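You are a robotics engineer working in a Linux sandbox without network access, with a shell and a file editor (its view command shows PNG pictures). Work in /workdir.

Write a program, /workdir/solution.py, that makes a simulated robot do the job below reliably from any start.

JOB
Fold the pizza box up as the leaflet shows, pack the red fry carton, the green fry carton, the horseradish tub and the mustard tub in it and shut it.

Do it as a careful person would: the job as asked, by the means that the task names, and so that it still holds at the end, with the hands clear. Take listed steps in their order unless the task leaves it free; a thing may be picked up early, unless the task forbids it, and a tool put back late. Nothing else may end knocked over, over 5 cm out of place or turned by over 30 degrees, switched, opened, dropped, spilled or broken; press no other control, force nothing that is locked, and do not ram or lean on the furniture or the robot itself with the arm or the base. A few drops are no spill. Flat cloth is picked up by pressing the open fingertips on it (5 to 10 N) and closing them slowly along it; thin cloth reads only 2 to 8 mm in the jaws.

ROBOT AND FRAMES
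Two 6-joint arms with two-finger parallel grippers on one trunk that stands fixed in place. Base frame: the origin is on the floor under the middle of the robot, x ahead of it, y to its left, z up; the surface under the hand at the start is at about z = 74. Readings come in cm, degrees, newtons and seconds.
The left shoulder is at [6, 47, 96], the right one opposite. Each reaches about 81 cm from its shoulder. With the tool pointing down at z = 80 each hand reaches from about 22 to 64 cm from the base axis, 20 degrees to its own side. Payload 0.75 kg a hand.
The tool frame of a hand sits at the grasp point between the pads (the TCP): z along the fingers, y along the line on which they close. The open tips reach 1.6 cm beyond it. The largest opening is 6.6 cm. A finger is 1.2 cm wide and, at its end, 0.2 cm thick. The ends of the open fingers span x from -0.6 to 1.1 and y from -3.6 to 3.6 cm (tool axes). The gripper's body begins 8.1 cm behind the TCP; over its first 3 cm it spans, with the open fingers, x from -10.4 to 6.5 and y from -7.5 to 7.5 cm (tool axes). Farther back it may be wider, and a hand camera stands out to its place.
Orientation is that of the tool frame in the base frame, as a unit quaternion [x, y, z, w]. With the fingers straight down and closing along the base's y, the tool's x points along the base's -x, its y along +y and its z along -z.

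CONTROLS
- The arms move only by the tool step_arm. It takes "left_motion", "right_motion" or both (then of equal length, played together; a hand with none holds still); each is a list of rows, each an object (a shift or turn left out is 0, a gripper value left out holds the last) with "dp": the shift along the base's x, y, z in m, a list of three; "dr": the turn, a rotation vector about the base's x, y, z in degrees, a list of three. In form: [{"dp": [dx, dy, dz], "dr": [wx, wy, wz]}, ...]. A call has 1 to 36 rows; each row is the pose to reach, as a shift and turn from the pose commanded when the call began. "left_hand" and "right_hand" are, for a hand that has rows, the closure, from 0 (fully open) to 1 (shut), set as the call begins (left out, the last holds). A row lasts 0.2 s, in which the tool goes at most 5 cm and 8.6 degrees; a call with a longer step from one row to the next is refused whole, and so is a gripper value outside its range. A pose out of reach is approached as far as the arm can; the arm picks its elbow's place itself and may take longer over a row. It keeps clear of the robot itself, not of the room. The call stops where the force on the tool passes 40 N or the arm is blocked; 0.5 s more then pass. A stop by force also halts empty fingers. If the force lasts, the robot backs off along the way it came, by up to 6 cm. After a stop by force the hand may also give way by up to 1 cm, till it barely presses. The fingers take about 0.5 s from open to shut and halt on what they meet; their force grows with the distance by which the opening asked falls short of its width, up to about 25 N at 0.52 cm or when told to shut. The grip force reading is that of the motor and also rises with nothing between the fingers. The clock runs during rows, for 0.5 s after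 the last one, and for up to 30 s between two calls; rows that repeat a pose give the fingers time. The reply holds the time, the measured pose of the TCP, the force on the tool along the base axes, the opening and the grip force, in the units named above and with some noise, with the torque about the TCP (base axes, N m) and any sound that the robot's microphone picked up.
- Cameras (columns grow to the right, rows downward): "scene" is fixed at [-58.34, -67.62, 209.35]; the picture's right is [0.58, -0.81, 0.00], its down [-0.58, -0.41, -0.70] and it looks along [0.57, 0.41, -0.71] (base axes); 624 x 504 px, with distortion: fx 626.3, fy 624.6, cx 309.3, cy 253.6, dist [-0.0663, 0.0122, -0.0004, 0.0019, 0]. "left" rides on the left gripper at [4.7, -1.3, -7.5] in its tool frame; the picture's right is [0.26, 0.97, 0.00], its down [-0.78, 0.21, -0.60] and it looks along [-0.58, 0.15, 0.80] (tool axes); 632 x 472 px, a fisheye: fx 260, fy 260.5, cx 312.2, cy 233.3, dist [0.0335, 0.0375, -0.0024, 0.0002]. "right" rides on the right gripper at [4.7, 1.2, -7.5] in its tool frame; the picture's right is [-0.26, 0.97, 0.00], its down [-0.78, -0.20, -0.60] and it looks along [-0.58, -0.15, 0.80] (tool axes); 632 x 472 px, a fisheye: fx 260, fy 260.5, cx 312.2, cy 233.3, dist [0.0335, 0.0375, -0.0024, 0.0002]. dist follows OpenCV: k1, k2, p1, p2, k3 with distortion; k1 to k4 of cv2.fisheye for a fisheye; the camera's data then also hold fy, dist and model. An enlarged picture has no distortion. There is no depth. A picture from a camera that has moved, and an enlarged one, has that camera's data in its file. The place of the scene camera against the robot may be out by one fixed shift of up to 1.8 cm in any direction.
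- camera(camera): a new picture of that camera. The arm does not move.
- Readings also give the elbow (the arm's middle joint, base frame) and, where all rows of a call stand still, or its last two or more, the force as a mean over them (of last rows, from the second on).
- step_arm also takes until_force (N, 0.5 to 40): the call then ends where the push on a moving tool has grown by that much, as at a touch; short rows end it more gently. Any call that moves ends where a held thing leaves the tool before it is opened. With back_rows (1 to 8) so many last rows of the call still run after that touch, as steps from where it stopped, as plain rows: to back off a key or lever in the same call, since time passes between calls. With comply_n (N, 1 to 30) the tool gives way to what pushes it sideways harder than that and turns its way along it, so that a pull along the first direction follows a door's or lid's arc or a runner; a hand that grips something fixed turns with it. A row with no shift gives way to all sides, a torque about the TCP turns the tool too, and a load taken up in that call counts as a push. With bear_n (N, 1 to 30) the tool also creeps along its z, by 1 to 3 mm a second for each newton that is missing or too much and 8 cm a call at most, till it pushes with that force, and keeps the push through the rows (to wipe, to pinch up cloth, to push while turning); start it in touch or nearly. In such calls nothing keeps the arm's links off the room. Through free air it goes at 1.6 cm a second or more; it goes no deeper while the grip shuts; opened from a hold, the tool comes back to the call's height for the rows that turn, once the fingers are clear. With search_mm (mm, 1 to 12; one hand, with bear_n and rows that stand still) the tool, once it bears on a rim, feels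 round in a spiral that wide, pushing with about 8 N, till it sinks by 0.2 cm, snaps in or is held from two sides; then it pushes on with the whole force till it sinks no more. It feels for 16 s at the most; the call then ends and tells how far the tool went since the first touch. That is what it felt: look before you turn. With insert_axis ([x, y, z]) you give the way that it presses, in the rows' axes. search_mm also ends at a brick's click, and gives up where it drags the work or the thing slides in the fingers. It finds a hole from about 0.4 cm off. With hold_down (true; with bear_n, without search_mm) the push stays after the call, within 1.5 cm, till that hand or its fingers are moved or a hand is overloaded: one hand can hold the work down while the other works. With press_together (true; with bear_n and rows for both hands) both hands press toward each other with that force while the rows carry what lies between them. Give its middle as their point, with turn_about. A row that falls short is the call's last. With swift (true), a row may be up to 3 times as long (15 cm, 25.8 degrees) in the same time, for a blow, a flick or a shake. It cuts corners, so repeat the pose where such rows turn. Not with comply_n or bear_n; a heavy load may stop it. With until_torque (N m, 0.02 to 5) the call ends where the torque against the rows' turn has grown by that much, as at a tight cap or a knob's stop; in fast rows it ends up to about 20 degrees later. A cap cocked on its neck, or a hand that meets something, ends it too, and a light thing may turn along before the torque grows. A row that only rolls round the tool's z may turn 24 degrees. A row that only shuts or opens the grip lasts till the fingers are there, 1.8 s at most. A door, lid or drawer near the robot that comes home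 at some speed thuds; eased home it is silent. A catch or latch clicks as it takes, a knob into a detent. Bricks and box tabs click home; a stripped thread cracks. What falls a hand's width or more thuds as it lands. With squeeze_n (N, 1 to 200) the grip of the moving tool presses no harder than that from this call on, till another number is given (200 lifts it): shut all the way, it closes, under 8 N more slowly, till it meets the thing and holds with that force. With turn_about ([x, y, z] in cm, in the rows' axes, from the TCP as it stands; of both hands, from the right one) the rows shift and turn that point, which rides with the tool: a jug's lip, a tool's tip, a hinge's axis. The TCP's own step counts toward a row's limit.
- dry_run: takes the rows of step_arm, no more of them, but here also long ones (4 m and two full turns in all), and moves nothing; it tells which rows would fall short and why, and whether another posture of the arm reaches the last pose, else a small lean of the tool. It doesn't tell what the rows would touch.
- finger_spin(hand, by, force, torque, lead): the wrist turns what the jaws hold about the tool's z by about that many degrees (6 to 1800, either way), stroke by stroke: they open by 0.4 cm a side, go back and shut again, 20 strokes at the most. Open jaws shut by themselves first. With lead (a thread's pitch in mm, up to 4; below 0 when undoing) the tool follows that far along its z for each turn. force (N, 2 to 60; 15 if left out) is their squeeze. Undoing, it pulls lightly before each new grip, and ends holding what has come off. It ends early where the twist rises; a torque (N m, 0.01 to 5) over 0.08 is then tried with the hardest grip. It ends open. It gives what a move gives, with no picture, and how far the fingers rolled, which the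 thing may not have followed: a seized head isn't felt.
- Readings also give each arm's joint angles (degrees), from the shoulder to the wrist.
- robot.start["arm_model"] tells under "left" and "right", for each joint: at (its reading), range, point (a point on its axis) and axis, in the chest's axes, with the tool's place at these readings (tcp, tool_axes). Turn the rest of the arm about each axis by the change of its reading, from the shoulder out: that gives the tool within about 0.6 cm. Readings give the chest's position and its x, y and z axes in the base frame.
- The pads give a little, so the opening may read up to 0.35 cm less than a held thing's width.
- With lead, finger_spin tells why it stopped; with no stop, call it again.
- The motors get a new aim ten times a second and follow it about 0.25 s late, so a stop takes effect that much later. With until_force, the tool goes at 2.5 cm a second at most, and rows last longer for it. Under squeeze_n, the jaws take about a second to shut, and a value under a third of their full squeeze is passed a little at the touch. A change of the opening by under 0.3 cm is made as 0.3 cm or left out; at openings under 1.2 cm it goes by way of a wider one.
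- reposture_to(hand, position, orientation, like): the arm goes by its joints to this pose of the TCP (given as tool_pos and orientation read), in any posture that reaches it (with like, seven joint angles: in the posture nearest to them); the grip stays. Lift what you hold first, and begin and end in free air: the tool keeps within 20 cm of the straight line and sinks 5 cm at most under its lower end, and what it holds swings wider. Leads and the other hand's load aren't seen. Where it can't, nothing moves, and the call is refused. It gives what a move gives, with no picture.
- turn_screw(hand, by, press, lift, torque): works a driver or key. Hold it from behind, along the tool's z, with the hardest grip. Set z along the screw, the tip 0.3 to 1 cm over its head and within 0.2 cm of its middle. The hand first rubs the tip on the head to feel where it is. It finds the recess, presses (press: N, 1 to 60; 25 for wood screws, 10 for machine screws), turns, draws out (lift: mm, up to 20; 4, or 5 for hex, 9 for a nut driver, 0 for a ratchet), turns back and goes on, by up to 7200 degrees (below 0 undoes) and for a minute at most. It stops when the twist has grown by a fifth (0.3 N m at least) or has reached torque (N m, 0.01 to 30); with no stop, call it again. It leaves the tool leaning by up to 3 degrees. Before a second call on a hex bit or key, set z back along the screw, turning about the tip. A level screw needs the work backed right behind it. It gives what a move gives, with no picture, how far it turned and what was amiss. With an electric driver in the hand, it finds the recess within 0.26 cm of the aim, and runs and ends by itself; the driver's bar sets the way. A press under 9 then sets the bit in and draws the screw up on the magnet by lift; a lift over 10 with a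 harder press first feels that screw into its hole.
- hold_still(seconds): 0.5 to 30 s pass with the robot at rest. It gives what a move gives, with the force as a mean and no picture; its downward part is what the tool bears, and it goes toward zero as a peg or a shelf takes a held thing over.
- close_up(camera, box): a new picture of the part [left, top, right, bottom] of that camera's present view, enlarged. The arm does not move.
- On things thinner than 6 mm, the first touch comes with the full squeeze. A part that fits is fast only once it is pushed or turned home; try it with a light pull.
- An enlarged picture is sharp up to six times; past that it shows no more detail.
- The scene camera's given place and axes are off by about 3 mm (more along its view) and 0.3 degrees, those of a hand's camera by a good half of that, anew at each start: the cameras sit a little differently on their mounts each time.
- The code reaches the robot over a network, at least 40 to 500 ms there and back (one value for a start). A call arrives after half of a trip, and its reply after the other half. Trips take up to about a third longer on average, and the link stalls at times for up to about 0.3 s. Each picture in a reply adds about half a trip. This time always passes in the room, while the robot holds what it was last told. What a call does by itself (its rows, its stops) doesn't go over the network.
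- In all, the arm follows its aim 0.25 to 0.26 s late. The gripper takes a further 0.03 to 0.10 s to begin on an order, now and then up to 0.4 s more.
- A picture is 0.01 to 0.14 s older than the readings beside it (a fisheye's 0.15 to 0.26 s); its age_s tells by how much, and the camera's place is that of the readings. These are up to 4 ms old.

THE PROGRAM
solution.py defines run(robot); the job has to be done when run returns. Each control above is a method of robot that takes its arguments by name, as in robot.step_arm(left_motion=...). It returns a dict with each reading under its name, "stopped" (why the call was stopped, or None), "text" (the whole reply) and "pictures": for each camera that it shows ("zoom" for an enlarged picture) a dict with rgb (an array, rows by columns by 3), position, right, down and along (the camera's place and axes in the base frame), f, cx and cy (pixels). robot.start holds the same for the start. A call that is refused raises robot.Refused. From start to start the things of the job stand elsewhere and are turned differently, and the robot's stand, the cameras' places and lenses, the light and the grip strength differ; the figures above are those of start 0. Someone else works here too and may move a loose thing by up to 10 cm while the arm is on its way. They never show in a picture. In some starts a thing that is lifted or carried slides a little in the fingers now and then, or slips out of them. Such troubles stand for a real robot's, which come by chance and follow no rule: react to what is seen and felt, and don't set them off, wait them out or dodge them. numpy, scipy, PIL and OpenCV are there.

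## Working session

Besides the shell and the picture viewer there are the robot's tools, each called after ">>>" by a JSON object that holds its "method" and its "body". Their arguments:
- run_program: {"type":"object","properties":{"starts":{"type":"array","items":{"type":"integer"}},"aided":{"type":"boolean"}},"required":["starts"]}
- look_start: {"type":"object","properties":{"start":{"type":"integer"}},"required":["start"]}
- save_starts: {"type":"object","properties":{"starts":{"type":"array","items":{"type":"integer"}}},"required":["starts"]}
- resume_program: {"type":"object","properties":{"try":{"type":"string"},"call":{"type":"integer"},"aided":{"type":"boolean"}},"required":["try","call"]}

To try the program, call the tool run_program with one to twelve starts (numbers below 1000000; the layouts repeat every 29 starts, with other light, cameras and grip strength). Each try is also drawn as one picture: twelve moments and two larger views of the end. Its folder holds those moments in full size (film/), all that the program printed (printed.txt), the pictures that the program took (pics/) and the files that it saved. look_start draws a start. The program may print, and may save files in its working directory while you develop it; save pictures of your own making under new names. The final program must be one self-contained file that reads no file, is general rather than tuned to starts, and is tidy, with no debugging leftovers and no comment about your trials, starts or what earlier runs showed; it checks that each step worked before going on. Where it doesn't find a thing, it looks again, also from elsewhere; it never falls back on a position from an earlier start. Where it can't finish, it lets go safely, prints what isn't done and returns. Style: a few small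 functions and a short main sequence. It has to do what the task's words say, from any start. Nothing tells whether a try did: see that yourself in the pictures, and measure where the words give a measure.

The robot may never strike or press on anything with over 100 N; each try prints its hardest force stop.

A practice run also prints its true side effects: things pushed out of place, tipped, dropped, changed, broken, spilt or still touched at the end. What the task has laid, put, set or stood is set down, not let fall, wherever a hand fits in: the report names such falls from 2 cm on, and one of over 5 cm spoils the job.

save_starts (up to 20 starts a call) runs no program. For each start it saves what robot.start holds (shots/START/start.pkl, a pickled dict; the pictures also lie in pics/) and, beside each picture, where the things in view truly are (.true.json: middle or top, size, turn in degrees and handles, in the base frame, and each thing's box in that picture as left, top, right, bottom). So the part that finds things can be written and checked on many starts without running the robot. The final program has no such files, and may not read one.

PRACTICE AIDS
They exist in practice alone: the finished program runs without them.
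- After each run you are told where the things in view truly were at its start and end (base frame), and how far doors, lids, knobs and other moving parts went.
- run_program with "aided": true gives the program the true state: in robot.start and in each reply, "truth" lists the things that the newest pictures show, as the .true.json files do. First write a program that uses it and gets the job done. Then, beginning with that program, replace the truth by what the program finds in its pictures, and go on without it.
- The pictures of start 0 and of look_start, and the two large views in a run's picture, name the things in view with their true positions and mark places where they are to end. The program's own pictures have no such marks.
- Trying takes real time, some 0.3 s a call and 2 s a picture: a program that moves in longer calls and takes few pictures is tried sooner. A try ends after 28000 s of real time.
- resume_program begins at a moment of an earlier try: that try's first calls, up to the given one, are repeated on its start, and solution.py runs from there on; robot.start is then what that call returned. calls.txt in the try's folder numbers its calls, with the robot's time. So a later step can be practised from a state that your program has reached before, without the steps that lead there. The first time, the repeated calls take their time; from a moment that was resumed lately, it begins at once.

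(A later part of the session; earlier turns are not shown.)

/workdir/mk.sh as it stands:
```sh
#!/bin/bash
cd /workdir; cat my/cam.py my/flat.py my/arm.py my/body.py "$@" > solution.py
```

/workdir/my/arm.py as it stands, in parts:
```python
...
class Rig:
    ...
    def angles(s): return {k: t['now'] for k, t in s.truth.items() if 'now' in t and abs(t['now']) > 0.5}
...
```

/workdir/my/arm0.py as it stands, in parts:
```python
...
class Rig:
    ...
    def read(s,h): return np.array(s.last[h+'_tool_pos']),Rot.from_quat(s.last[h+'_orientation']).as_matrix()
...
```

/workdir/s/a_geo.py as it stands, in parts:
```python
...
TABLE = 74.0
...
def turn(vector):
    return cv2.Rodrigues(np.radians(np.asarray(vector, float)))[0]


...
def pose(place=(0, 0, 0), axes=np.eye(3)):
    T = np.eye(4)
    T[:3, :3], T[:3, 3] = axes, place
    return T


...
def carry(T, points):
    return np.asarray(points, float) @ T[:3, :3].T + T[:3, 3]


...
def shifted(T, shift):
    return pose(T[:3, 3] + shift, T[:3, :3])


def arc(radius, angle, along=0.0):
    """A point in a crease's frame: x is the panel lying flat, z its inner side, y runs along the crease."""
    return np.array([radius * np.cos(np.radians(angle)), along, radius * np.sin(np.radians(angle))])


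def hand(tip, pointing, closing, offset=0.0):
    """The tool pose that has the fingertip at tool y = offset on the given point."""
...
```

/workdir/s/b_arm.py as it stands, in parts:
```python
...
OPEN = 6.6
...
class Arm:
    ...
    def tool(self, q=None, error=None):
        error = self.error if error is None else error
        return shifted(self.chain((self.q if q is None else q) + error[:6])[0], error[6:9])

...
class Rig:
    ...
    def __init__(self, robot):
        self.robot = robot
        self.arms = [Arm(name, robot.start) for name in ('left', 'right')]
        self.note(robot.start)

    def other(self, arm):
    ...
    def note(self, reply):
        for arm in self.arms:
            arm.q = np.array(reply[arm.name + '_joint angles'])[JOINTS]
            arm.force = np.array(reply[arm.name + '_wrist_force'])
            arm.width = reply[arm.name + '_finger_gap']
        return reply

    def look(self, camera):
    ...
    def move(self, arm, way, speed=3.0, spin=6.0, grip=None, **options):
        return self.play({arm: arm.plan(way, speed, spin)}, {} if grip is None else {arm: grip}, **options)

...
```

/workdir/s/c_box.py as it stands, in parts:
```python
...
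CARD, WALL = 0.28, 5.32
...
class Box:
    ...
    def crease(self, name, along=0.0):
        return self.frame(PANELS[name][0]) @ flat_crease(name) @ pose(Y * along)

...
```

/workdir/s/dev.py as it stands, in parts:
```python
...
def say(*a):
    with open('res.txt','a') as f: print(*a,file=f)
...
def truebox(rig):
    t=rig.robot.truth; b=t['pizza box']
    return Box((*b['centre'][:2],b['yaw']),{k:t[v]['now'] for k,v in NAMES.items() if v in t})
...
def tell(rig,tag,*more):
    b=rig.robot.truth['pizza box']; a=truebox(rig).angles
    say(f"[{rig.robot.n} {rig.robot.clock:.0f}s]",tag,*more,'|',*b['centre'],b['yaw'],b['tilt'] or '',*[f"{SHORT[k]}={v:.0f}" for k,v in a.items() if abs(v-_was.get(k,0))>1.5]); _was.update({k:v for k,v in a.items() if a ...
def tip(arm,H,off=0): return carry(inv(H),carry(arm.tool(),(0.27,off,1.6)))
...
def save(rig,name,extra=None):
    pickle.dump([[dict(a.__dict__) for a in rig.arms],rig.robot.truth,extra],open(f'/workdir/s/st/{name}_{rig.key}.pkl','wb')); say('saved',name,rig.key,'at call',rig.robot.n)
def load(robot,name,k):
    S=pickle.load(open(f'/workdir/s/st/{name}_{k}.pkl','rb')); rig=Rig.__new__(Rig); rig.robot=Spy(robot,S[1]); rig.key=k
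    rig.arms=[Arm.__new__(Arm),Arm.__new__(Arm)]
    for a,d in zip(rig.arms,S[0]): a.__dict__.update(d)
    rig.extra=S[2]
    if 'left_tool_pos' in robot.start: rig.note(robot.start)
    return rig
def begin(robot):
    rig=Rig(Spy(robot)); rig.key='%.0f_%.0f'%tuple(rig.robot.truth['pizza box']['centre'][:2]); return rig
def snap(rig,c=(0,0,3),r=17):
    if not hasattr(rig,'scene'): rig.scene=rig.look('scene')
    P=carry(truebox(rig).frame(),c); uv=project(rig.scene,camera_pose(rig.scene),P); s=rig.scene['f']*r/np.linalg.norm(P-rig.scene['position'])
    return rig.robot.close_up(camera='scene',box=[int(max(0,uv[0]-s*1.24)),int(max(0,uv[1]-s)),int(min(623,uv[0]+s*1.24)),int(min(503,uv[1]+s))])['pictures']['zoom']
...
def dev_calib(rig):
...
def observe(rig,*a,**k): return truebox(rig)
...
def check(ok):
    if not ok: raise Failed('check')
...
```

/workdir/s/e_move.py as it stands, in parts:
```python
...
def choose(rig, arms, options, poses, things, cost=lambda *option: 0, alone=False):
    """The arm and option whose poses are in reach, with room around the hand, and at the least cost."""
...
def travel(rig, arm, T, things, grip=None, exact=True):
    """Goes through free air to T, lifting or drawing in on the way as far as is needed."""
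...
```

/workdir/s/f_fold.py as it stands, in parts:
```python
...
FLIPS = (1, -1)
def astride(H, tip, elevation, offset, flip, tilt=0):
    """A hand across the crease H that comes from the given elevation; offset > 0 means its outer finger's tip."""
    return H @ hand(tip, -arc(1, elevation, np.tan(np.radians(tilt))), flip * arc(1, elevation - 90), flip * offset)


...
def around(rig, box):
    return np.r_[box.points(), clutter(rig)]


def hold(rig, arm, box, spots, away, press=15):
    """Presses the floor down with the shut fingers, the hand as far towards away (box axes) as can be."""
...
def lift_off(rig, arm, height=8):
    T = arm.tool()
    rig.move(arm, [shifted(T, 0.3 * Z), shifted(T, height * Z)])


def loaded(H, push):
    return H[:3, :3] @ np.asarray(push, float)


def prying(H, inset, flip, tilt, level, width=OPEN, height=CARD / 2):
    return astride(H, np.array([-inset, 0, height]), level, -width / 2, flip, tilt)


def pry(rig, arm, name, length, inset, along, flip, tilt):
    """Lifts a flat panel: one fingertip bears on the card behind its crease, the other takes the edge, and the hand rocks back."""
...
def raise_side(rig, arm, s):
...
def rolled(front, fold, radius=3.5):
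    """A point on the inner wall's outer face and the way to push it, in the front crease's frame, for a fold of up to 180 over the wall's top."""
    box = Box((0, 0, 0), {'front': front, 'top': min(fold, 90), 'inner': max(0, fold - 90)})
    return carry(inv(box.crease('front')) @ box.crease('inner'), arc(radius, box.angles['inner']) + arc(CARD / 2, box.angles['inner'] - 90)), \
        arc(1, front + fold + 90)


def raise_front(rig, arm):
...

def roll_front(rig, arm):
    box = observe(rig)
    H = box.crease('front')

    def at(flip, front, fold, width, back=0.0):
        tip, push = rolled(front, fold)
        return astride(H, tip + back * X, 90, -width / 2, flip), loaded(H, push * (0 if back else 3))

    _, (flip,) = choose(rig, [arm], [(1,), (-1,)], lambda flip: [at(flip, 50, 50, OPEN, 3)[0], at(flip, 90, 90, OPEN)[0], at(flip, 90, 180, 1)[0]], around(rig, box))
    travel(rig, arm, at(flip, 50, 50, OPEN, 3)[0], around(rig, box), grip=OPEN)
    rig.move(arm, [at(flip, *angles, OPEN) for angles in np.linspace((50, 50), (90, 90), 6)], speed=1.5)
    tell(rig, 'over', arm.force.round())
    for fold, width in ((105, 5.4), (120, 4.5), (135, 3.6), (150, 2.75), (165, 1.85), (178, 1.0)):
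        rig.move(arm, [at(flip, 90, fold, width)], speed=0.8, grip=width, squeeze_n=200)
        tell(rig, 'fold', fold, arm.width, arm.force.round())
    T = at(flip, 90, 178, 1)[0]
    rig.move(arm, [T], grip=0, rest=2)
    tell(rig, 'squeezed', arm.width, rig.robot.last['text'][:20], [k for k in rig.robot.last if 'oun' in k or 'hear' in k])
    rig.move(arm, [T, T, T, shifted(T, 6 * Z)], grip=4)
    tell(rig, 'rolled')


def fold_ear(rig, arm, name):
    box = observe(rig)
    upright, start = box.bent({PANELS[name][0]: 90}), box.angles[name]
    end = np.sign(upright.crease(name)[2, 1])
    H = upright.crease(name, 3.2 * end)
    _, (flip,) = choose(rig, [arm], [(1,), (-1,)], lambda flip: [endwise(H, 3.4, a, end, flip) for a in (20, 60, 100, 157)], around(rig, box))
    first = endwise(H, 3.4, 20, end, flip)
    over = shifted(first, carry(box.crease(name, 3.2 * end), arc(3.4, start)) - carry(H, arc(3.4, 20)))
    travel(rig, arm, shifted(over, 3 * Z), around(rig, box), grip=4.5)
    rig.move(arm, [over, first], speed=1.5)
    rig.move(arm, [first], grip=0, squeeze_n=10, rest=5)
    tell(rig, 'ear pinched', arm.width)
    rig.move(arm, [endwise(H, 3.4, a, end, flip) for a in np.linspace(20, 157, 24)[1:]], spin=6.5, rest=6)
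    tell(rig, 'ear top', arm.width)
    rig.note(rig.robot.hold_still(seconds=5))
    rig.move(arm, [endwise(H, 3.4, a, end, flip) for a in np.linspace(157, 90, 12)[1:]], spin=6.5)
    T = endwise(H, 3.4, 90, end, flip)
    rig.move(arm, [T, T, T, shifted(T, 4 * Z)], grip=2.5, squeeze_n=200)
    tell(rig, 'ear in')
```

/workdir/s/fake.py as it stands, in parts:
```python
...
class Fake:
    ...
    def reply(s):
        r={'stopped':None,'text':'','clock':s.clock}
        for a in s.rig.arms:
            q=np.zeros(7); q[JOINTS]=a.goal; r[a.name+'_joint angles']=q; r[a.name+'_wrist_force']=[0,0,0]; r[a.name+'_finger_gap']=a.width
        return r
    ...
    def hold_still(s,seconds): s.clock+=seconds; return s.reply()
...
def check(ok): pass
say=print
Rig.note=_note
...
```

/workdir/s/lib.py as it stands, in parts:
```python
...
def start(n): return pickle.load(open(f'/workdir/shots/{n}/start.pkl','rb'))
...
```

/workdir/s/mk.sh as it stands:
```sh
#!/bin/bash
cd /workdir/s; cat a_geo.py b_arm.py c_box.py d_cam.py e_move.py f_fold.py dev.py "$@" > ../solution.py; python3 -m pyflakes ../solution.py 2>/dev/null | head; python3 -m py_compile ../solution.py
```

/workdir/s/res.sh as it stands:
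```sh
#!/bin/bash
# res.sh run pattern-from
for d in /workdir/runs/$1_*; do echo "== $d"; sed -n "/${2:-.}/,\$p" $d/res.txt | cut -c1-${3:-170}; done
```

>>> {"method": "resume_program", "body": {"try": "049_start5", "call": 98, "aided": true}}

```text
start 5: the program ran to its end; ended at 266 s after 12 calls; force stops 0; side effects: fry box is still touched; fry box front is still touched; fry box inner is still touched; picture: runs/050_start5/film.png
truly, at the start (base frame, cm): pizza box middle [41.1, 10.1, 74.1], turned -168.0 degrees; red fry carton middle [51.9, -34.3, 75.2], turned -29.0 degrees; pizza box inside top [41.2, 9.9, 74.3], turned -168.0 degrees; green fry carton middle [68.0, -22.2, 75.2], turned 116.0 degrees; horseradish tub middle [34.0, 35.9, 75.3], turned -116.0 degrees; mustard tub middle [47.6, 41.4, 75.3], turned 103.0 degrees; pizza box front wall middle [38.6, 22.1, 74.1], turned to -0.0 degrees (shut 90.0, open 0.0); pizza box wall top middle [38.0, 25.1, 74.1], turned to -0.0 degrees (shut 90.0, open 0.0); pizza box inner wall middle [37.4, 27.9, 74.1], turned to -0.0 degrees (shut 90.0, open 0.0); pizza box left front ear middle [50.2, 24.5, 74.1], turned to -0.0 degrees (shut 90.0, open 0.0); pizza box right front ear middle [27.1, 19.6, 74.1], turned to -0.0 degrees (shut 90.0, open 0.0); pizza box right back ear middle [32.1, -4.3, 74.1], turned to 0.0 degrees (shut 90.0, open 0.0); pizza box left side middle [52.7, 12.5, 74.1], turned to 0.0 degrees (shut 90.0, open 0.0); pizza box right lid wing middle [35.6, -16.1, 74.1], turned to 0.0 degrees (shut 90.0, open 0.0); pizza box right side middle [29.6, 7.6, 74.1], turned to 0.0 degrees (shut 90.0, open 0.0); pizza box back wall middle [43.7, -2.0, 74.1], turned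 to -0.0 degrees (shut 90.0, open 0.0)
truly, at the end (base frame, cm): pizza box middle [40.5, 12.2, 77.2], turned -164.0 degrees; red fry carton middle [51.9, -34.3, 75.2], turned -29.0 degrees; pizza box inside top [40.5, 12.0, 77.3], turned -164.0 degrees; green fry carton middle [68.0, -22.2, 75.2], turned 116.0 degrees; horseradish tub middle [34.0, 35.9, 75.3], turned -116.0 degrees; mustard tub middle [47.6, 41.4, 75.3], turned 103.0 degrees; pizza box inner wall middle [38.6, 18.6, 83.8], turned to 101.8 degrees (shut 90.0, open 0.0); pizza box front wall middle [37.9, 21.0, 82.2], turned to 79.9 degrees (shut 90.0, open 0.0); pizza box wall top middle [38.0, 20.6, 85.2], turned to 24.9 degrees (shut 90.0, open 0.0); pizza box back wall middle [43.8, 0.6, 74.6], turned to 7.7 degrees (shut 90.0, open 0.0); pizza box left front ear middle [44.1, 22.0, 82.1], turned to 89.0 degrees (shut 90.0, open 0.0); pizza box right front ear middle [32.2, 18.6, 81.9], turned to 89.5 degrees (shut 90.0, open 0.0); pizza box right back ear middle [33.7, -2.4, 76.8], turned to -30.0 degrees (shut 90.0, open 0.0); pizza box right side middle [31.9, 9.1, 79.7], turned to 91.9 degrees (shut 90.0, open 0.0); pizza box left back ear middle [53.8, 3.2, 77.0], turned to -25.6 degrees (shut 90.0, open 0.0); pizza box left side middle [49.4, 14.0, 79.9], turned to 89.7 degrees (shut 90.0, open 0.0)
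truly, parts that move: pizza box front wall turns from 90 (shut) to 0 (open) degrees: -0 at the start, -0.2 to 90.6 on the way, 79.9 at the end; pizza box wall top turns from 90 (shut) to 0 (open) degrees: -0 at the start, -0 to 60 on the way, 24.9 at the end; pizza box inner wall turns from 90 (shut) to 0 (open) degrees: -0 at the start, -0.1 to 134.8 on the way, 101.8 at the end; pizza box left front ear turns from 90 (shut) to 0 (open) degrees: -0 at the start, -53.9 to 151.5 on the way, 89 at the end; pizza box right front ear turns from 90 (shut) to 0 (open) degrees: -0 at the start, -56.2 to 151.5 on the way, 89.5 at the end; pizza box right back ear turns from 90 (shut) to 0 (open) degrees: 0 at the start, -56.1 to 0.1 on the way, -30 at the end; pizza box left side turns from 90 (shut) to 0 (open) degrees: 0 at the start, 0 to 153.5 on the way, 89.7 at the end; pizza box right lid wing turns from 90 (shut) to 0 (open) degrees: 0 at the start, 0 to 0 on the way, 0 at the end
```

>>> {"method": "resume_program", "body": {"try": "049_start10", "call": 98, "aided": true}}

```text
start 10: the program ran to its end; ended at 278 s after 14 calls; force stops 0; side effects: fry box is still touched; picture: runs/051_start10/film.png
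truly, at the start (base frame, cm): pizza box middle [39.8, 7.1, 74.1], turned 174.0 degrees; red fry carton middle [46.9, -33.6, 75.2], turned -67.0 degrees; pizza box inside top [39.8, 7.0, 74.3], turned 174.0 degrees; green fry carton middle [64.3, -25.5, 75.2], turned -145.0 degrees; horseradish tub middle [37.9, 39.4, 75.3], turned 161.0 degrees; mustard tub middle [61.9, 28.0, 75.3], turned 138.0 degrees; pizza box lid middle [37.2, -16.9, 74.1], turned to 0.0 degrees (shut 90.0, open 0.0); pizza box right lid wing middle [26.4, -16.0, 74.1], turned to 0.0 degrees (shut 90.0, open 0.0); pizza box back wall middle [38.4, -5.1, 74.1], turned to -0.0 degrees (shut 90.0, open 0.0); pizza box right back ear middle [26.7, -3.8, 74.1], turned to 0.0 degrees (shut 90.0, open 0.0); pizza box right front ear middle [29.4, 20.6, 74.1], turned to -0.0 degrees (shut 90.0, open 0.0); pizza box lid flap middle [35.9, -28.1, 74.1], turned to 0.0 degrees (shut 90.0, open 0.0); pizza box right side middle [28.0, 8.4, 74.1], turned to -0.0 degrees (shut 90.0, open 0.0); pizza box left lid wing middle [47.8, -18.4, 74.1], turned to 0.0 degrees (shut 90.0, open 0.0); pizza box front wall middle [41.1, 19.4, 74.1], turned to -0.0 degrees (shut 90.0, open 0.0); pizza box wall top middle [41.5, 22.3, 74.1], turned to -0.0 degrees (shut 90.0, open 0.0)
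truly, at the end (base frame, cm): pizza box middle [38.9, 7.8, 74.1], turned 180.0 degrees; red fry carton middle [46.9, -33.6, 75.2], turned -67.0 degrees; pizza box inside top [38.9, 7.6, 74.3], turned 180.0 degrees; green fry carton middle [64.3, -25.5, 75.2], turned -145.0 degrees; horseradish tub middle [37.9, 39.4, 75.3], turned 161.0 degrees; mustard tub middle [61.9, 28.0, 75.3], turned 138.0 degrees; pizza box wall top middle [38.9, 17.2, 79.5], turned to 79.9 degrees (shut 90.0, open 0.0); pizza box inner wall middle [38.9, 16.8, 77.0], turned to 99.2 degrees (shut 90.0, open 0.0); pizza box front wall middle [38.9, 17.5, 76.8], turned to 89.6 degrees (shut 90.0, open 0.0); pizza box back wall middle [38.8, -4.5, 74.1], turned to 0.2 degrees (shut 90.0, open 0.0); pizza box left front ear middle [45.2, 17.1, 76.9], turned to 89.6 degrees (shut 90.0, open 0.0); pizza box right front ear middle [32.7, 17.2, 76.8], turned to 89.6 degrees (shut 90.0, open 0.0); pizza box left back ear middle [48.0, -4.5, 76.8], turned to -0.9 degrees (shut 90.0, open 0.0); pizza box right back ear middle [28.6, -4.2, 76.8], turned to -20.5 degrees (shut 90.0, open 0.0); pizza box right side middle [29.7, 7.9, 76.8], turned to 89.8 degrees (shut 90.0, open 0.0); pizza box left side middle [48.1, 7.8, 76.8], turned to 88.8 degrees (shut 90.0, open 0.0)
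truly, parts that move: pizza box lid turns from 90 (shut) to 0 (open) degrees: 0 at the start, -0.2 to 0 on the way, -0.1 at the end; pizza box right lid wing turns from 90 (shut) to 0 (open) degrees: 0 at the start, 0 to 0 on the way, 0 at the end; pizza box back wall turns from 90 (shut) to 0 (open) degrees: -0 at the start, -0 to 0.2 on the way, 0.2 at the end; pizza box right back ear turns from 90 (shut) to 0 (open) degrees: 0 at the start, -41.1 to 0.1 on the way, -20.5 at the end; pizza box right front ear turns from 90 (shut) to 0 (open) degrees: -0 at the start, -41.1 to 152.5 on the way, 89.6 at the end; pizza box lid flap turns from 90 (shut) to 0 (open) degrees: 0 at the start, 0 to 0 on the way, 0 at the end; pizza box right side turns from 90 (shut) to 0 (open) degrees: -0 at the start, -0 to 149.9 on the way, 89.8 at the end; pizza box left lid wing turns from 90 (shut) to 0 (open) degrees: 0 at the start, 0 to 0 on the way, 0 at the end
```

```bash
cd /workdir; ls runs | tail -2; for r in $(ls runs | tail -2); do cut -c1-170 runs/$r/res.txt; done
```

```text
050_start5
051_start10
[2 248s] over [-6.  7.  4.] | 40.7 10.3 74.1 -165.0  front=90 top=8 inner=98 S+=90 FE+=90 BE+=-30 S-=87 FE-=90 BE-=-27
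[3 250s] narrow [-6.  7.  4.] | 40.7 10.3 74.1 -165.0 
[4 251s] down [ 2. -3.  4.] | 40.7 10.3 74.1 -165.0  front=87 inner=122
STOP stopped in row 4 (left hand): the held thing left the tool; the commanded pose is now the measured one
[5 253s] closed 2.58 [-3.  3. -2.] [-1.04  0.42  0.76] | 40.7 10.4 74.2 -165.0  front=90 top=20 inner=135 S-=89
[6 254s] push 0 200 2.06 [-6.  6.  3.] [-1.08 -0.2   0.8 ] | 41.1 10.2 74.2 -166.0  top=30 inner=132
[7 256s] push 5 200 1.54 [ 6. -4. -8.] [-1.   -0.38  0.8 ] | 41.3 10.1 74.2 -167.0  top=42 inner=128
[8 257s] push 0 200 0.83 [ 7. -5. -5.] [-0.8  -0.27  0.73] | 41.3 9.9 74.2 -166.0  top=57 inner=122
[9 259s] push -10 12 0.85 [ 3. -5.  2.] [-0.64 -0.17  0.77] | 41.2 10.1 74.2 -166.0  top=59 inner=120
[10 261s] push -22 12 0.85 [ 4. -4. 11.] [-0.57 -0.14  0.66] | 41.2 10.1 74.2 -166.0 
[11 264s] push 0 200 0.83 [ 0. -1. -4.] [-0.48 -0.08  0.73] | 41.1 10.2 74.2 -166.0 
[12 266s] rolled | 40.5 12.2 77.2 -164.0 14 front=80 top=25 inner=102 back=8 BE-=-26
[4 261s] over [-7.  8.  5.] | 38.8 7.9 74.1 -180.0  front=90 top=62 inner=34 S+=89 FE+=90 BE+=-20 S-=85 FE-=96
[5 262s] narrow [-5.  7.  5.] | 38.8 7.9 74.1 -180.0 
[6 263s] down [ 1. -1.  6.] | 38.8 7.9 74.1 -180.0  top=91 inner=38 S-=90 FE-=93
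[7 266s] closed 2.49 [  5. -10.   3.] [-1.14  0.23  0.94] | 38.8 7.9 74.1 -180.0  front=89 top=96 inner=65 FE-=90
[8 267s] push 0 200 0.84 [-10.  14.  12.] [-0.39  0.01  0.94] | 38.9 7.8 74.1 180.0  top=70 inner=110
[9 269s] push 5 200 0.84 [ 4. -3. -1.] [-0.4  -0.02  0.93] | 38.9 7.8 74.1 180.0 
[10 270s] push 0 200 0.81 [-3.  1.  1.] [-0.4   0.02  0.93] | 38.9 7.8 74.1 180.0 
[11 272s] push -10 12 0.87 [ 2. -1. 12.] [-0.32  0.04  0.86] | 38.9 7.8 74.1 180.0 
TEXT heard: click, click
[12 274s] push -22 12 0.9 [ 0.  1. 18.] [-0.38  0.1   0.39] | 38.9 7.8 74.1 180.0  top=80 inner=100
[13 277s] push 0 200 0.81 [-2. -0. -6.] [-0.36  0.08  0.35] | 38.9 7.8 74.2 180.0 
[14 278s] rolled | 38.9 7.8 74.1 180.0 
```

```bash
cd /workdir; cut -c1-230 runs/050_start5/log.txt | sed -n 4,13p; grep -n "heard\|sound" -r my/e*.py | head -3; python3 - <<'E'
import pickle
s=pickle.load(open('/workdir/shots/5/start.pkl','rb')); print(list(s.keys()))
E
```

```text
3 249.5 l [38.66 18.17 80.8 ] e[-0.3  0.3 -0.4  0.5  0.4  0.5] F[-6.  7.  4.] w4.42 | r [42.32  3.55 75.66] e[-0.2  0.1  0.1 -1.5 -1.9  1.8] F[-0. -0. 21.] w6.59 | 
4 250.9 l [38.61 18.   78.32] e[-0.3 -0.  -0.4  0.2  0.4  0.2] F[ 2. -3.  4.] w4.48 | r [42.32  3.55 75.66] e[-0.2  0.1  0.1 -1.5 -1.9  1.8] F[-0. -0. 22.] w6.59 | 
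5 252.7 l [38.34 18.58 76.5 ] e[-0.2 -0.8  0.3  0.2  0.3 -0.3] F[-3.  3. -2.] w2.58 | r [42.29  3.58 75.74] e[-0.3  0.1  0.2 -1.4 -1.8  1.8] F[2. 2. 1.] w6.59 | stopped in row 4 (left hand): the held thing left the tool; the comma
6 254.1 l [38.92 18.7  76.54] e[ 0.1  0.2  0.3  0.1 -0.5 -0. ] F[-6.  6.  3.] w2.06 | r [42.63  3.35 75.76] e[ 0.3 -0.2  0.   0.1  0.1 -0.4] F[2. 0. 2.] w6.59 | 
7 255.6 l [39.07 18.83 76.54] e[ 0.3  0.1  0.4 -0.3 -0.9  0.2] F[ 6. -4. -8.] w1.54 | r [42.63  3.35 75.76] e[ 0.3 -0.2  0.   0.1  0.1 -0.4] F[4. 1. 0.] w6.59 | 
8 257.4 l [38.92 19.   76.47] e[ 0.3  0.   0.3 -0.2 -0.6  0.2] F[ 7. -5. -5.] w0.83 | r [42.63  3.35 75.76] e[ 0.3 -0.2  0.   0.1  0.1 -0.4] F[3. 1. 0.] w6.59 | 
9 259.2 l [38.77 19.12 76.51] e[ 0.2 -0.2  0.3 -0.4 -0.8  0.1] F[ 3. -5.  2.] w0.85 | r [42.54  3.41 75.76] e[ 0.3 -0.2  0.   0.1  0.1 -0.3] F[-3. -0.  1.] w6.59 | 
10 261.1 l [38.72 19.19 76.4 ] e[ 0.2 -0.1  0.2 -0.4 -0.9 -0. ] F[ 4. -4. 11.] w0.85 | r [42.45  3.48 75.76] e[ 0.2 -0.1  0.   0.1  0.1 -0.2] F[-1. -1.  1.] w6.59 | 
11 263.7 l [38.64 19.26 76.47] e[ 0.1 -0.1  0.3 -0.2 -0.7  0.1] F[ 0. -1. -4.] w0.83 | r [42.49  3.51 75.81] e[ 0.2 -0.1  0.1  0.1 -0.  -0.2] F[-1. -2.  1.] w6.59 | 
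12 265.8 l [38.46 19.04 82.07] e[-0.2 -0.2 -0.4  0.4  0.4  0.8] F[ -1.  -2. -14.] w4.45 | r [42.09  4.48 76.94] e[-0.2  0.9  1.2  1.5 -0.1  0. ] F[-1.  1.  7.] w6.59 | 
['stopped', 'text', 'clock', 'left_tool_pos', 'left_orientation', 'left_wrist_force', 'left_ft_torque', 'left_finger_gap', 'left_grasp_force', 'left_joint angles', 'left_elbow', 'right_tool_pos', 'right_orientation', 'right_wrist_force', 'right_ft_torque', 'right_finger_gap', 'right_grasp_force', 'right_joint angles', 'right_elbow', 'chest position', 'chest axes', 'pictures', 'arm_model']
```

```bash
cd /workdir/s && python3 - <<'E'
s=open('f_fold.py').read()
i=s.index("def roll_front")
s=s[:i]+'''def roll_front(rig, arm):
    """Folds the inner wall down between the fingers, squeezes the double wall and draws it down till the tabs click."""
    box = observe(rig)
    H = box.crease('front')

    def at(flip, tip, width, push=0):
        return astride(H, np.array(tip, float), 90, -width / 2, flip), -push * Z

    _, (flip,) = choose(rig, [arm], [(1,), (-1,)], lambda flip: [at(flip, tip, OPEN)[0] for tip in ((5, 0, 8), (-4, 0, 6), (-4, 0, 1))], around(rig, box))
    travel(rig, arm, at(flip, rolled(50, 50)[0] + 3 * X, OPEN)[0], around(rig, box), grip=OPEN)
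    rig.move(arm, [at(flip, rolled(angle, angle)[0], OPEN, 3 * (angle > 70)) for angle in np.linspace(50, 90, 6)], speed=1.5)
    rig.move(arm, [at(flip, rolled(90, 90)[0], 4.4, 3)], grip=4.4, speed=0.5)
    rig.move(arm, [at(flip, (-3.9, 0, 3), 4.4, 5)], speed=0.7)
    tell(rig, 'down', arm.force.round())
    rig.move(arm, [at(flip, (-1.6, 0, 0.6), 2, 8), at(flip, (-0.8, 0, 0.8), 1, 3)], speed=0.6, grip=0, squeeze_n=14, rest=2)
    tell(rig, 'closed', arm.width, arm.force.round(), tip(arm, H))
    rig.clicks = 0
    for squeeze in (9, 13, 17):
        for push in (0, -5, 5, -5, 0):
            rig.move(arm, [at(flip, (-arm.width, 0, 1), arm.width + 0.15, push)], grip=0, squeeze_n=200, rest=2)
            tell(rig, 'squeezed', arm.width, arm.force.round(), tip(arm, H))
            if arm.width < 0.95:
                break
        for push in range(16, 45, 7):
            if not rig.clicks and arm.force[2] < 28 and arm.tool()[2, 3] > TABLE + 2:
                rig.move(arm, [at(flip, (-0.85, 0, 0.5), 1, push)], grip=0, squeeze_n=squeeze, rest=1)
                tell(rig, 'pushed', push, arm.width, arm.force.round(), tip(arm, H))
        rig.move(arm, [at(flip, (-0.85, 0, 0.5), 1)])
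        if rig.clicks:
            break
        rig.move(arm, [at(flip, (-1.2, 0, 1.2), 1.7)], grip=1.7, squeeze_n=200, rest=1)
    T = at(flip, (-0.85, 0, 0.8), 1)[0]
    rig.move(arm, [T, T, T, shifted(T, 6 * Z)], grip=4 if rig.clicks else OPEN, squeeze_n=200)
    tell(rig, 'rolled', rig.clicks)


def leaning(tip, bearing, lean, flip):
    """A hand on a point that leans towards the given compass bearing."""
    back = turn(Z * bearing) @ X
    return hand(tip, -Z - np.tan(np.radians(lean)) * back, flip * np.cross(Z, back))


def fold_ear(rig, arm, name):
    """Pushes an ear round with the shut fingers, far enough that it stays square to its wall."""
    box = observe(rig)
    H, start = box.crease(name, 0), box.angles[name] - 18
    H = H @ pose(Y * 4.3 * np.sign(H[2, 1]))

    def at(bearing, lean, flip, angle):
        T, normal = leaning(carry(H, arc(4, angle)), bearing, lean, flip), loaded(H, arc(1, angle + 90))
        thickness = CARD / 2 + np.abs(normal @ T[:3, :3]) @ (0.6, 0.35, 0.7)
        return shifted(T, 0.8 * T[:3, 2] - thickness * normal)

    _, option = choose(rig, [arm], list(product(range(0, 360, 30), (0, 10, 20, 30, 40), (1, -1))), lambda *o: [at(*o, a) for a in (start, 60, 157)],
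                       around(rig, box), lambda bearing, lean, flip: lean / 12)
    say('ear', option)
    travel(rig, arm, shifted(at(*option, start), 2.5 * Z), around(rig, box), grip=0)
    rig.move(arm, [at(*option, start)] + [(at(*option, a), loaded(H, arc(2, a + 90))) for a in np.linspace(start, 157, 16)[1:]], speed=1.2, rest=20)
    tell(rig, 'ear top')
    rig.move(arm, [at(*option, a) for a in (135, 112, 90, 70)] + [shifted(at(*option, 70), 3 * Z)], speed=1.5)
    tell(rig, 'ear in')


def raise_lid(rig, arm):
    """Pries the flap off the table and swings lid and back wall up by it."""
    box = observe(rig)
    way = [(np.array([28.9, 0, 3]), 85), (np.array([28.6, 0, 0.5]), 65), (np.array([26.6, 0, 0.5]), 55)]
    way += [(arc(radius, angle), max(55, angle - 10)) for radius, angle in zip(np.linspace(26.6, 23, 12), np.linspace(5, 100, 12))]

    def poses(along, flip, tilt):
        return [astride(box.crease('back', along), tip, elevation, OPEN / 2, flip, tilt) for tip, elevation in way]

    def prying_poses(along, flip, tilt):
        return [prying(box.crease('flap', along), 1.3, flip, tilt, level) for level in (130, 88.5)]

    _, option = choose(rig, [arm], list(product((0, -3, 3), FLIPS, range(-20, 21, 10))), prying_poses, around(rig, box), lambda along, flip, tilt: abs(along) / 2 + abs(tilt) / 10)
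    say('lid pry', option)
    pry(rig, arm, 'flap', 4.51, 1.3, *option)
    rig.steady()
    box = observe(rig)
    way = [(tip, min(elevation, 55) if k > 1 else elevation) for k, (tip, elevation) in enumerate(way)]
    _, option = choose(rig, [arm], list(product((0, -3, 3), FLIPS, range(-40, 41, 10))), lambda *o: poses(*o)[::2],
                       around(rig, box), lambda along, flip, tilt: abs(along) / 2 + abs(tilt) / 10)
    say('lid sweep', option)
    first, *path = poses(*option)
    travel(rig, arm, first, around(rig, box), grip=OPEN)
    for part in (path[:2], path[2:6], path[6:10], path[10:]):
        rig.move(arm, part, speed=2, rest=1)
        tell(rig, 'sweep', arm.force.round())
    rig.note(rig.robot.hold_still(seconds=20))
    tell(rig, 'held')
    rig.move(arm, path[:5:-1], speed=2)
    tell(rig, 'lid up')
'''
open('f_fold.py','w').write(s)
s=open('b_arm.py').read()
s=s.replace("""        self.note(robot.start)
""","""        self.clicks = 0
        self.note(robot.start)
""").replace("""            arm.width = reply[arm.name + '_finger_gap']
""","""            arm.width = reply[arm.name + '_finger_gap']
        self.clicks += reply['text'].count('click')
""")
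open('b_arm.py','w').write(s)
s=open('dev.py').read()
s=s.replace("rig.key=k\n","rig.key=k; rig.clicks=0\n")
open('dev.py','w').write(s)
E
cat > x1.py <<'E'
def run(robot):
    rig=begin(robot); L,R=rig.arms
    dev_calib(rig); save(rig,'c')
    def held(x=None):
        if x is not None: rig.spot=x
        if x is not None or R.adrift or not R.push.any():
            if R.adrift or R.push.any(): lift_off(rig,R,2)
            hold(rig,R,observe(rig),[(rig.spot,5),(rig.spot,6)],Y); tell(rig,'held')
    rig.steady=held
    for s in (1,-1): held(-2.2*s); raise_side(rig,L,s); check(truebox(rig).angles['side',s]>60)
    save(rig,'s')
    for s in (1,-1): held(); fold_ear(rig,L,('front ear',s))
    held(0); save(rig,'e')
    raise_front(rig,L)
    save(rig,'f')
    held(); roll_front(rig,L)
    save(rig,'r'); check(rig.clicks)
    lift_off(rig,R,8); travel(rig,R,pose((32,-25,92),np.diag([-1.,1,-1])),around(rig,observe(rig)),exact=False)
    def held(x=None):
        if x is not None or L.adrift or not L.push.any():
            if x is None: lift_off(rig,L,2)
            hold(rig,L,observe(rig),[(0,-2),(0,-3)],-Y); tell(rig,'held')
    rig.steady=held; held(0)
    for s in (1,-1): held(); fold_ear(rig,R,('back ear',s))
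    save(rig,'b'); snap(rig)
    raise_lid(rig,R)
    save(rig,'l'); snap(rig,(0,10,8),25)
E
sed -i "s/r={'stopped':None,'text':''/r={'stopped':None,'text':'click'/" fake.py
./mk.sh x1.py && python3 fake.py 5 10; rm -f res.txt
```

```text
hold ((-2.2, 6), 75, 35, 1)
TEXT click
TEXT click
side (-3, 1, 0)
TEXT click
TEXT click
TEXT click
TEXT click
TEXT click
TEXT click
TEXT click
TEXT click
TEXT click
TEXT click
TEXT click
TEXT click
TEXT click
hold ((2.2, 6), 105, 35, 1)
TEXT click
TEXT click
side (7, 1, 5)
TEXT click
TEXT click
TEXT click
TEXT click
TEXT click
TEXT click
TEXT click
TEXT click
TEXT click
TEXT click
TEXT click
TEXT click
ear (120, 0, -1)
TEXT click
TEXT click
TEXT click
TEXT click
ear (120, 0, -1)
TEXT click
TEXT click
TEXT click
TEXT click
TEXT click
hold ((0, 6), 90, 35, 1)
TEXT click
TEXT click
sweep (0, 1, 0)
TEXT click
TEXT click
TEXT click
TEXT click
TEXT click
TEXT click
TEXT click
TEXT click
TEXT click
TEXT click
TEXT click
TEXT click
TEXT click
TEXT click
TEXT click
TEXT click
TEXT click
TEXT click
TEXT click
TEXT click
TEXT click
TEXT click
TEXT click
TEXT click
hold ((0, -3), 255, 25, 1)
TEXT click
TEXT click
ear (150, 0, -1)
TEXT click
TEXT click
TEXT click
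TEXT click
5 FAILED no posture reaches the work [('fold_ear', 625), ('choose', 377)] [array([ 35.,  37., 101.,  40.,  34.,  90.]), array([57., 43., 71.,  0., 66., 87.])]
hold ((-2.2, 6), 120, 15, 1)
TEXT click
TEXT click
side (-7, 1, 0)
TEXT click
TEXT click
TEXT click
TEXT click
TEXT click
TEXT click
TEXT click
TEXT click
TEXT click
TEXT click
TEXT click
TEXT click
TEXT click
hold ((2.2, 6), 105, 35, 1)
TEXT click
TEXT click
side (7, 1, 5)
TEXT click
TEXT click
TEXT click
TEXT click
TEXT click
TEXT click
TEXT click
TEXT click
TEXT click
TEXT click
TEXT click
TEXT click
ear (120, 0, -1)
TEXT click
TEXT click
TEXT click
TEXT click
ear (120, 0, -1)
TEXT click
TEXT click
TEXT click
TEXT click
TEXT click
hold ((0, 6), 90, 35, 1)
TEXT click
TEXT click
sweep (0, 1, 0)
TEXT click
TEXT click
TEXT click
TEXT click
TEXT click
TEXT click
TEXT click
TEXT click
TEXT click
TEXT click
TEXT click
TEXT click
TEXT click
TEXT click
TEXT click
TEXT click
TEXT click
TEXT click
TEXT click
TEXT click
TEXT click
TEXT click
TEXT click
TEXT click
hold ((0, -3), 270, 35, 1)
TEXT click
TEXT click
ear (0, 0, 1)
TEXT click
TEXT click
TEXT click
TEXT click
ear (210, 20, -1)
TEXT click
TEXT click
TEXT click
TEXT click
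lid pry (0, -1, 0)
TEXT click
TEXT click
TEXT click
TEXT click
TEXT click
TEXT click
TEXT click
lid sweep (0, -1, 0)
TEXT click
TEXT click
TEXT click
TEXT click
TEXT click
TEXT click
TEXT click
10 ok 277 cpu 5.1
```

```bash
cd /workdir/s && sed -i "s/^say=print/say=lambda *a: a[0]!='TEXT' and print(*a)/" fake.py && sed -i "s/(0, 10, 20, 30, 40), (1, -1)/(0, 10, 20, 30, 40, 50), (1, -1)/" f_fold.py && ./mk.sh x1.py && python3 fake.py 5 | tail -4; rm -f res.txt
```

```text
sweep (0, 1, 0)
hold ((0, -3), 255, 25, 1)
ear (150, 0, -1)
5 FAILED no posture reaches the work [('fold_ear', 625), ('choose', 377)] [array([ 35.,  37., 101.,  40.,  34.,  90.]), array([57., 43., 71.,  0., 66., 87.])]
```

>>> {"method": "run_program", "body": {"starts": [5,10], "aided": true}}

```text
start 5: the program crashed; ended at 254 s after 113 calls; force stops 0; side effects: fry box is still touched; picture: runs/052_start5/film.png
truly, at the start (base frame, cm): pizza box middle [41.1, 10.1, 74.1], turned -168.0 degrees; red fry carton middle [51.9, -34.3, 75.2], turned -29.0 degrees; pizza box inside top [41.2, 9.9, 74.3], turned -168.0 degrees; green fry carton middle [68.0, -22.2, 75.2], turned 116.0 degrees; horseradish tub middle [34.0, 35.9, 75.3], turned -116.0 degrees; mustard tub middle [47.6, 41.4, 75.3], turned 103.0 degrees; pizza box front wall middle [38.6, 22.1, 74.1], turned to -0.0 degrees (shut 90.0, open 0.0); pizza box wall top middle [38.0, 25.1, 74.1], turned to -0.0 degrees (shut 90.0, open 0.0); pizza box inner wall middle [37.4, 27.9, 74.1], turned to -0.0 degrees (shut 90.0, open 0.0); pizza box left front ear middle [50.2, 24.5, 74.1], turned to -0.0 degrees (shut 90.0, open 0.0); pizza box right front ear middle [27.1, 19.6, 74.1], turned to -0.0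 degrees (shut 90.0, open 0.0); pizza box right back ear middle [32.1, -4.3, 74.1], turned to 0.0 degrees (shut 90.0, open 0.0); pizza box left side middle [52.7, 12.5, 74.1], turned to 0.0 degrees (shut 90.0, open 0.0); pizza box right lid wing middle [35.6, -16.1, 74.1], turned to 0.0 degrees (shut 90.0, open 0.0); pizza box right side middle [29.6, 7.6, 74.1], turned to 0.0 degrees (shut 90.0, open 0.0); pizza box back wall middle [43.7, -2.0, 74.1], turned to -0.0 degrees (shut 90.0, open 0.0)
truly, at the end (base frame, cm): pizza box middle [42.7, 8.9, 74.1], turned -174.0 degrees; red fry carton middle [51.9, -34.3, 75.2], turned -29.0 degrees; pizza box inside top [42.7, 8.8, 74.3], turned -174.0 degrees; green fry carton middle [68.0, -22.2, 75.2], turned 116.0 degrees; horseradish tub middle [34.0, 35.9, 75.3], turned -116.0 degrees; mustard tub middle [47.6, 41.4, 75.3], turned 103.0 degrees; pizza box back wall middle [44.0, -3.3, 74.2], turned to 0.2 degrees (shut 90.0, open 0.0); pizza box front wall middle [41.4, 21.2, 74.2], turned to 0.8 degrees (shut 90.0, open 0.0); pizza box wall top middle [41.1, 24.2, 74.2], turned to -1.0 degrees (shut 90.0, open 0.0); pizza box inner wall middle [40.9, 26.5, 75.9], turned to 40.3 degrees (shut 90.0, open 0.0); pizza box left front ear middle [50.6, 22.1, 76.8], turned to -4.6 degrees (shut 90.0, open 0.0); pizza box right front ear middle [32.3, 20.2, 76.8], turned to 2.2 degrees (shut 90.0, open 0.0); pizza box left side middle [51.6, 9.9, 76.8], turned to 94.1 degrees (shut 90.0, open 0.0); pizza box left back ear middle [54.6, -1.5, 76.9], turned to -37.4 degrees (shut 90.0, open 0.0); pizza box right back ear middle [33.4, -4.0, 76.7], turned to -26.5 degrees (shut 90.0, open 0.0); pizza box right side middle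 [33.5, 8.0, 76.8], turned to 87.8 degrees (shut 90.0, open 0.0)
truly, parts that move: pizza box front wall turns from 90 (shut) to 0 (open) degrees: -0 at the start, -0.2 to 1.5 on the way, 0.8 at the end; pizza box wall top turns from 90 (shut) to 0 (open) degrees: -0 at the start, -1 to 12.4 on the way, -1 at the end; pizza box inner wall turns from 90 (shut) to 0 (open) degrees: -0 at the start, -0 to 81.4 on the way, 40.3 at the end; pizza box left front ear turns from 90 (shut) to 0 (open) degrees: -0 at the start, -68.5 to 0.2 on the way, -4.6 at the end; pizza box right front ear turns from 90 (shut) to 0 (open) degrees: -0 at the start, -50.8 to 3.2 on the way, 2.2 at the end; pizza box right back ear turns from 90 (shut) to 0 (open) degrees: 0 at the start, -50.7 to 0.1 on the way, -26.5 at the end; pizza box left side turns from 90 (shut) to 0 (open) degrees: 0 at the start, 0 to 157.9 on the way, 94.1 at the end; pizza box right lid wing turns from 90 (shut) to 0 (open) degrees: 0 at the start, 0 to 0 on the way, 0 at the end
Traceback (most recent call last):
  File "solution.py", line 768, in run
    save(rig,'r'); check(rig.clicks)
                   ~~~~~^^^^^^^^^^^^
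  File "solution.py", line 745, in check
    if not ok: raise Failed('check')
               ^^^^^^^^^^^^^^^^^^^^^
<run_path>.Failed: check

start 10: the program crashed; ended at 266 s after 119 calls; force stops 1, the hardest at 40 N; side effects: fry box is still touched; picture: runs/052_start10/film.png
truly, at the start (base frame, cm): pizza box middle [39.8, 7.1, 74.1], turned 174.0 degrees; red fry carton middle [46.9, -33.6, 75.2], turned -67.0 degrees; pizza box inside top [39.8, 7.0, 74.3], turned 174.0 degrees; green fry carton middle [64.3, -25.5, 75.2], turned -145.0 degrees; horseradish tub middle [37.9, 39.4, 75.3], turned 161.0 degrees; mustard tub middle [61.9, 28.0, 75.3], turned 138.0 degrees; pizza box lid middle [37.2, -16.9, 74.1], turned to 0.0 degrees (shut 90.0, open 0.0); pizza box right lid wing middle [26.4, -16.0, 74.1], turned to 0.0 degrees (shut 90.0, open 0.0); pizza box back wall middle [38.4, -5.1, 74.1], turned to -0.0 degrees (shut 90.0, open 0.0); pizza box right back ear middle [26.7, -3.8, 74.1], turned to 0.0 degrees (shut 90.0, open 0.0); pizza box right front ear middle [29.4, 20.6, 74.1], turned to -0.0 degrees (shut 90.0, open 0.0); pizza box lid flap middle [35.9, -28.1, 74.1], turned to 0.0 degrees (shut 90.0, open 0.0); pizza box right side middle [28.0, 8.4, 74.1], turned to -0.0 degrees (shut 90.0, open 0.0); pizza box left lid wing middle [47.8, -18.4, 74.1], turned to 0.0 degrees (shut 90.0, open 0.0); pizza box front wall middle [41.1, 19.4, 74.1], turned to -0.0 degrees (shut 90.0, open 0.0); pizza box wall top middle [41.5, 22.3, 74.1], turned to -0.0 degrees (shut 90.0, open 0.0)
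truly, at the end (base frame, cm): pizza box middle [42.4, 4.6, 74.1], turned 169.0 degrees; red fry carton middle [47.1, -34.1, 75.2], turned -62.0 degrees; pizza box inside top [42.3, 4.4, 74.3], turned 169.0 degrees; green fry carton middle [64.3, -25.5, 75.2], turned -145.0 degrees; horseradish tub middle [37.9, 39.4, 75.3], turned 161.0 degrees; mustard tub middle [61.9, 28.0, 75.3], turned 138.0 degrees; pizza box back wall middle [40.0, -7.5, 74.1], turned to 0.1 degrees (shut 90.0, open 0.0); pizza box front wall middle [44.7, 16.7, 74.2], turned to 0.2 degrees (shut 90.0, open 0.0); pizza box wall top middle [45.3, 19.6, 74.2], turned to -1.1 degrees (shut 90.0, open 0.0); pizza box left front ear middle [53.8, 14.9, 76.8], turned to 0.4 degrees (shut 90.0, open 0.0); pizza box inner wall middle [45.8, 22.1, 75.5], turned to 33.1 degrees (shut 90.0, open 0.0); pizza box left back ear middle [49.8, -9.3, 76.8], turned to -13.1 degrees (shut 90.0, open 0.0); pizza box right front ear middle [35.5, 18.4, 76.8], turned to 3.1 degrees (shut 90.0, open 0.0); pizza box left side middle [51.5, 2.8, 76.8], turned to 87.4 degrees (shut 90.0, open 0.0); pizza box right back ear middle [29.6, -5.2, 76.6], turned to -24.7 degrees (shut 90.0, open 0.0); pizza box right side middle [33.1, 6.4, 76.8], turned to 83.2 degrees (shut 90.0, open 0.0)
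truly, parts that move: pizza box lid turns from 90 (shut) to 0 (open) degrees: 0 at the start, -0.3 to 0 on the way, -0.1 at the end; pizza box right lid wing turns from 90 (shut) to 0 (open) degrees: 0 at the start, 0 to 0 on the way, 0 at the end; pizza box back wall turns from 90 (shut) to 0 (open) degrees: -0 at the start, -0 to 1 on the way, 0.1 at the end; pizza box right back ear turns from 90 (shut) to 0 (open) degrees: 0 at the start, -47.7 to 0.1 on the way, -24.7 at the end; pizza box right front ear turns from 90 (shut) to 0 (open) degrees: -0 at the start, -47.7 to 14.5 on the way, 3.1 at the end; pizza box lid flap turns from 90 (shut) to 0 (open) degrees: 0 at the start, 0 to 0 on the way, 0 at the end; pizza box right side turns from 90 (shut) to 0 (open) degrees: -0 at the start, -0 to 151.6 on the way, 83.2 at the end; pizza box left lid wing turns from 90 (shut) to 0 (open) degrees: 0 at the start, 0 to 0 on the way, 0 at the end
Traceback (most recent call last):
  File "solution.py", line 768, in run
    save(rig,'r'); check(rig.clicks)
                   ~~~~~^^^^^^^^^^^^
  File "solution.py", line 745, in check
    if not ok: raise Failed('check')
               ^^^^^^^^^^^^^^^^^^^^^
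<run_path>.Failed: check
```

```bash
cd /workdir; s/res.sh 052 "saved s" 150
```

```text
== /workdir/runs/052_start10
saved s 40_7 at call 59
ear (120, 0, -1)
STOP stopped in row 16 (left hand): the force on the tool passed its limit at 40 N (the readings are from after the
[63 164s] ear top | 41.5 5.9 74.3 172.0 1 front=-4 top=3 S+=111 FE+=14
[64 167s] ear in | 42.4 4.6 74.2 169.0  front=0 S+=91 FE+=3
hold ((2.2, 6), 105, 35, 1)
[70 174s] held | 42.4 4.6 74.1 169.0 
ear (150, 10, -1)
[76 190s] ear top | 42.4 4.6 74.1 169.0  top=1 FE-=0
[77 192s] ear in | 42.4 4.6 74.1 169.0 
hold ((0, 6), 105, 25, 1)
[82 200s] held | 42.3 4.6 74.1 169.0 
saved e 40_7 at call 82
sweep (0, 1, 0)
[87 208s] taken 5.8 | 42.3 4.6 74.1 169.0 
[88 212s] rocked 5.71 [-8. 17. 29.] | 42.3 4.6 74.1 169.0  top=12 inner=12
[89 214s] rocked 5.52 [-6. 15. 23.] | 42.3 4.6 74.1 169.0  inner=34
[91 218s] let go | 42.3 4.6 74.1 169.0  top=1 inner=13
[93 220s] loose | 42.3 4.6 74.1 169.0 
[94 222s] sweep [0. 2. 2.] | 42.3 4.6 74.1 169.0  inner=14
[95 225s] sweep [ 0.  0. -5.] | 42.3 4.6 74.1 169.0  top=-1 inner=33 S+=83
[96 228s] sweep [-6.  7.  1.] | 42.3 4.6 74.1 169.0 
[97 230s] sweep [-6.  6.  1.] | 42.3 4.6 74.1 169.0 
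[98 232s] sweep [-2.  2.  3.] | 42.3 4.6 74.1 169.0 
[99 234s] front up | 42.3 4.6 74.1 169.0 
saved f 40_7 at call 99
[105 244s] down [ 1. -2.  2.] | 42.3 4.6 74.1 169.0 
[106 246s] closed 0.0 [ 6. -7. -4.] [-0.17  0.27  0.21] | 42.3 4.6 74.1 169.0 
[107 247s] squeezed 0.0 [ 6. -6. -4.] [ 0.01 -0.07  0.87] | 42.3 4.6 74.1 169.0 
[108 249s] pushed 16 0.0 [-3.  5. 18.] [0.   0.09 0.25] | 42.4 4.6 74.1 169.0 
[111 253s] squeezed 0.0 [-7.  7.  3.] [-0.88 -0.13  1.41] | 42.4 4.6 74.1 169.0 
[112 255s] pushed 16 0.0 [-1. -2. 18.] [-0.55  0.44  0.2 ] | 42.4 4.6 74.1 169.0 
[115 260s] squeezed 0.0 [-7.  7.  3.] [-0.99 -0.21  1.41] | 42.4 4.6 74.1 169.0 
[116 262s] pushed 16 0.0 [-4.  2. 16.] [-0.62  0.39  0.25] | 42.4 4.6 74.1 169.0 
[119 266s] rolled 0 | 42.4 4.6 74.1 169.0 
saved r 40_7 at call 119
== /workdir/runs/052_start5
saved s 41_10 at call 60
ear (90, 0, -1)
[64 160s] ear top | 42.6 9.2 74.1 -174.0  S+=96 FE+=3
[65 162s] ear in | 42.6 9.2 74.1 -174.0  S+=92
ear (60, 0, -1)
[70 175s] ear top | 42.6 9.2 74.1 -174.0  FE-=-4
[71 178s] ear in | 42.6 9.2 74.1 -174.0 
hold ((0, 6), 90, 35, 1)
[75 184s] held | 42.5 9.1 74.1 -174.0 
saved e 41_10 at call 75
sweep (0, 1, 0)
[80 196s] taken 6.08 | 42.5 9.1 74.1 -174.0 
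[81 199s] rocked 5.96 [-9. 16. 26.] | 42.5 9.1 74.1 -174.0  top=12 inner=13
[82 202s] rocked 5.57 [-10.  17.  21.] | 42.5 9.1 74.1 -174.0  inner=37
[84 205s] let go | 42.6 9.0 74.1 -174.0  top=1 inner=15
[87 209s] loose | 42.6 9.0 74.1 -174.0 
[88 211s] sweep [1. 1. 4.] | 42.6 9.0 74.1 -174.0  inner=17
[89 214s] sweep [-5. 11. -5.] | 42.6 9.0 75.0 -174.0 5 top=12 inner=81 back=5 S+=88
[90 216s] sweep [-6.  5.  1.] | 42.7 8.9 74.1 -174.0  top=-1 inner=40 back=0
[91 218s] sweep [-7.  8.  2.] | 42.7 8.9 74.1 -174.0 
[92 220s] sweep [-8.  7.  2.] | 42.7 8.9 74.1 -174.0 
[93 222s] front up | 42.7 8.9 74.1 -174.0 
saved f 41_10 at call 93
[99 232s] down [ 0. -2.  3.] | 42.7 9.0 74.1 -174.0 
[100 234s] closed 0.0 [ 6. -6. -3.] [-0.46  0.55  0.18] | 42.7 9.0 74.1 -174.0 
[101 236s] squeezed 0.0 [ 8. -7. -6.] [0.17 0.28 0.39] | 42.7 9.0 74.1 -174.0 
[102 238s] pushed 16 0.0 [-6.  7. 23.] [0.05 0.3  0.19] | 42.7 9.0 74.1 -174.0 
[105 242s] squeezed 0.0 [-7.  6.  2.] [-0.9   0.3   0.74] | 42.7 9.0 74.1 -174.0 
[106 243s] pushed 16 0.0 [-1. -3. 19.] [-0.73  0.51  0.18] | 42.7 9.0 74.1 -174.0 
[109 248s] squeezed 0.0 [-6.  5.  3.] [-0.78  0.42  0.82] | 42.7 9.0 74.1 -174.0 
[110 250s] pushed 16 0.0 [ 1. -4. 21.] [-0.57  0.52  0.18] | 42.7 9.0 74.1 -174.0 
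[113 254s] rolled 0 | 42.7 8.9 74.1 -174.0 
saved r 41_10 at call 113
```

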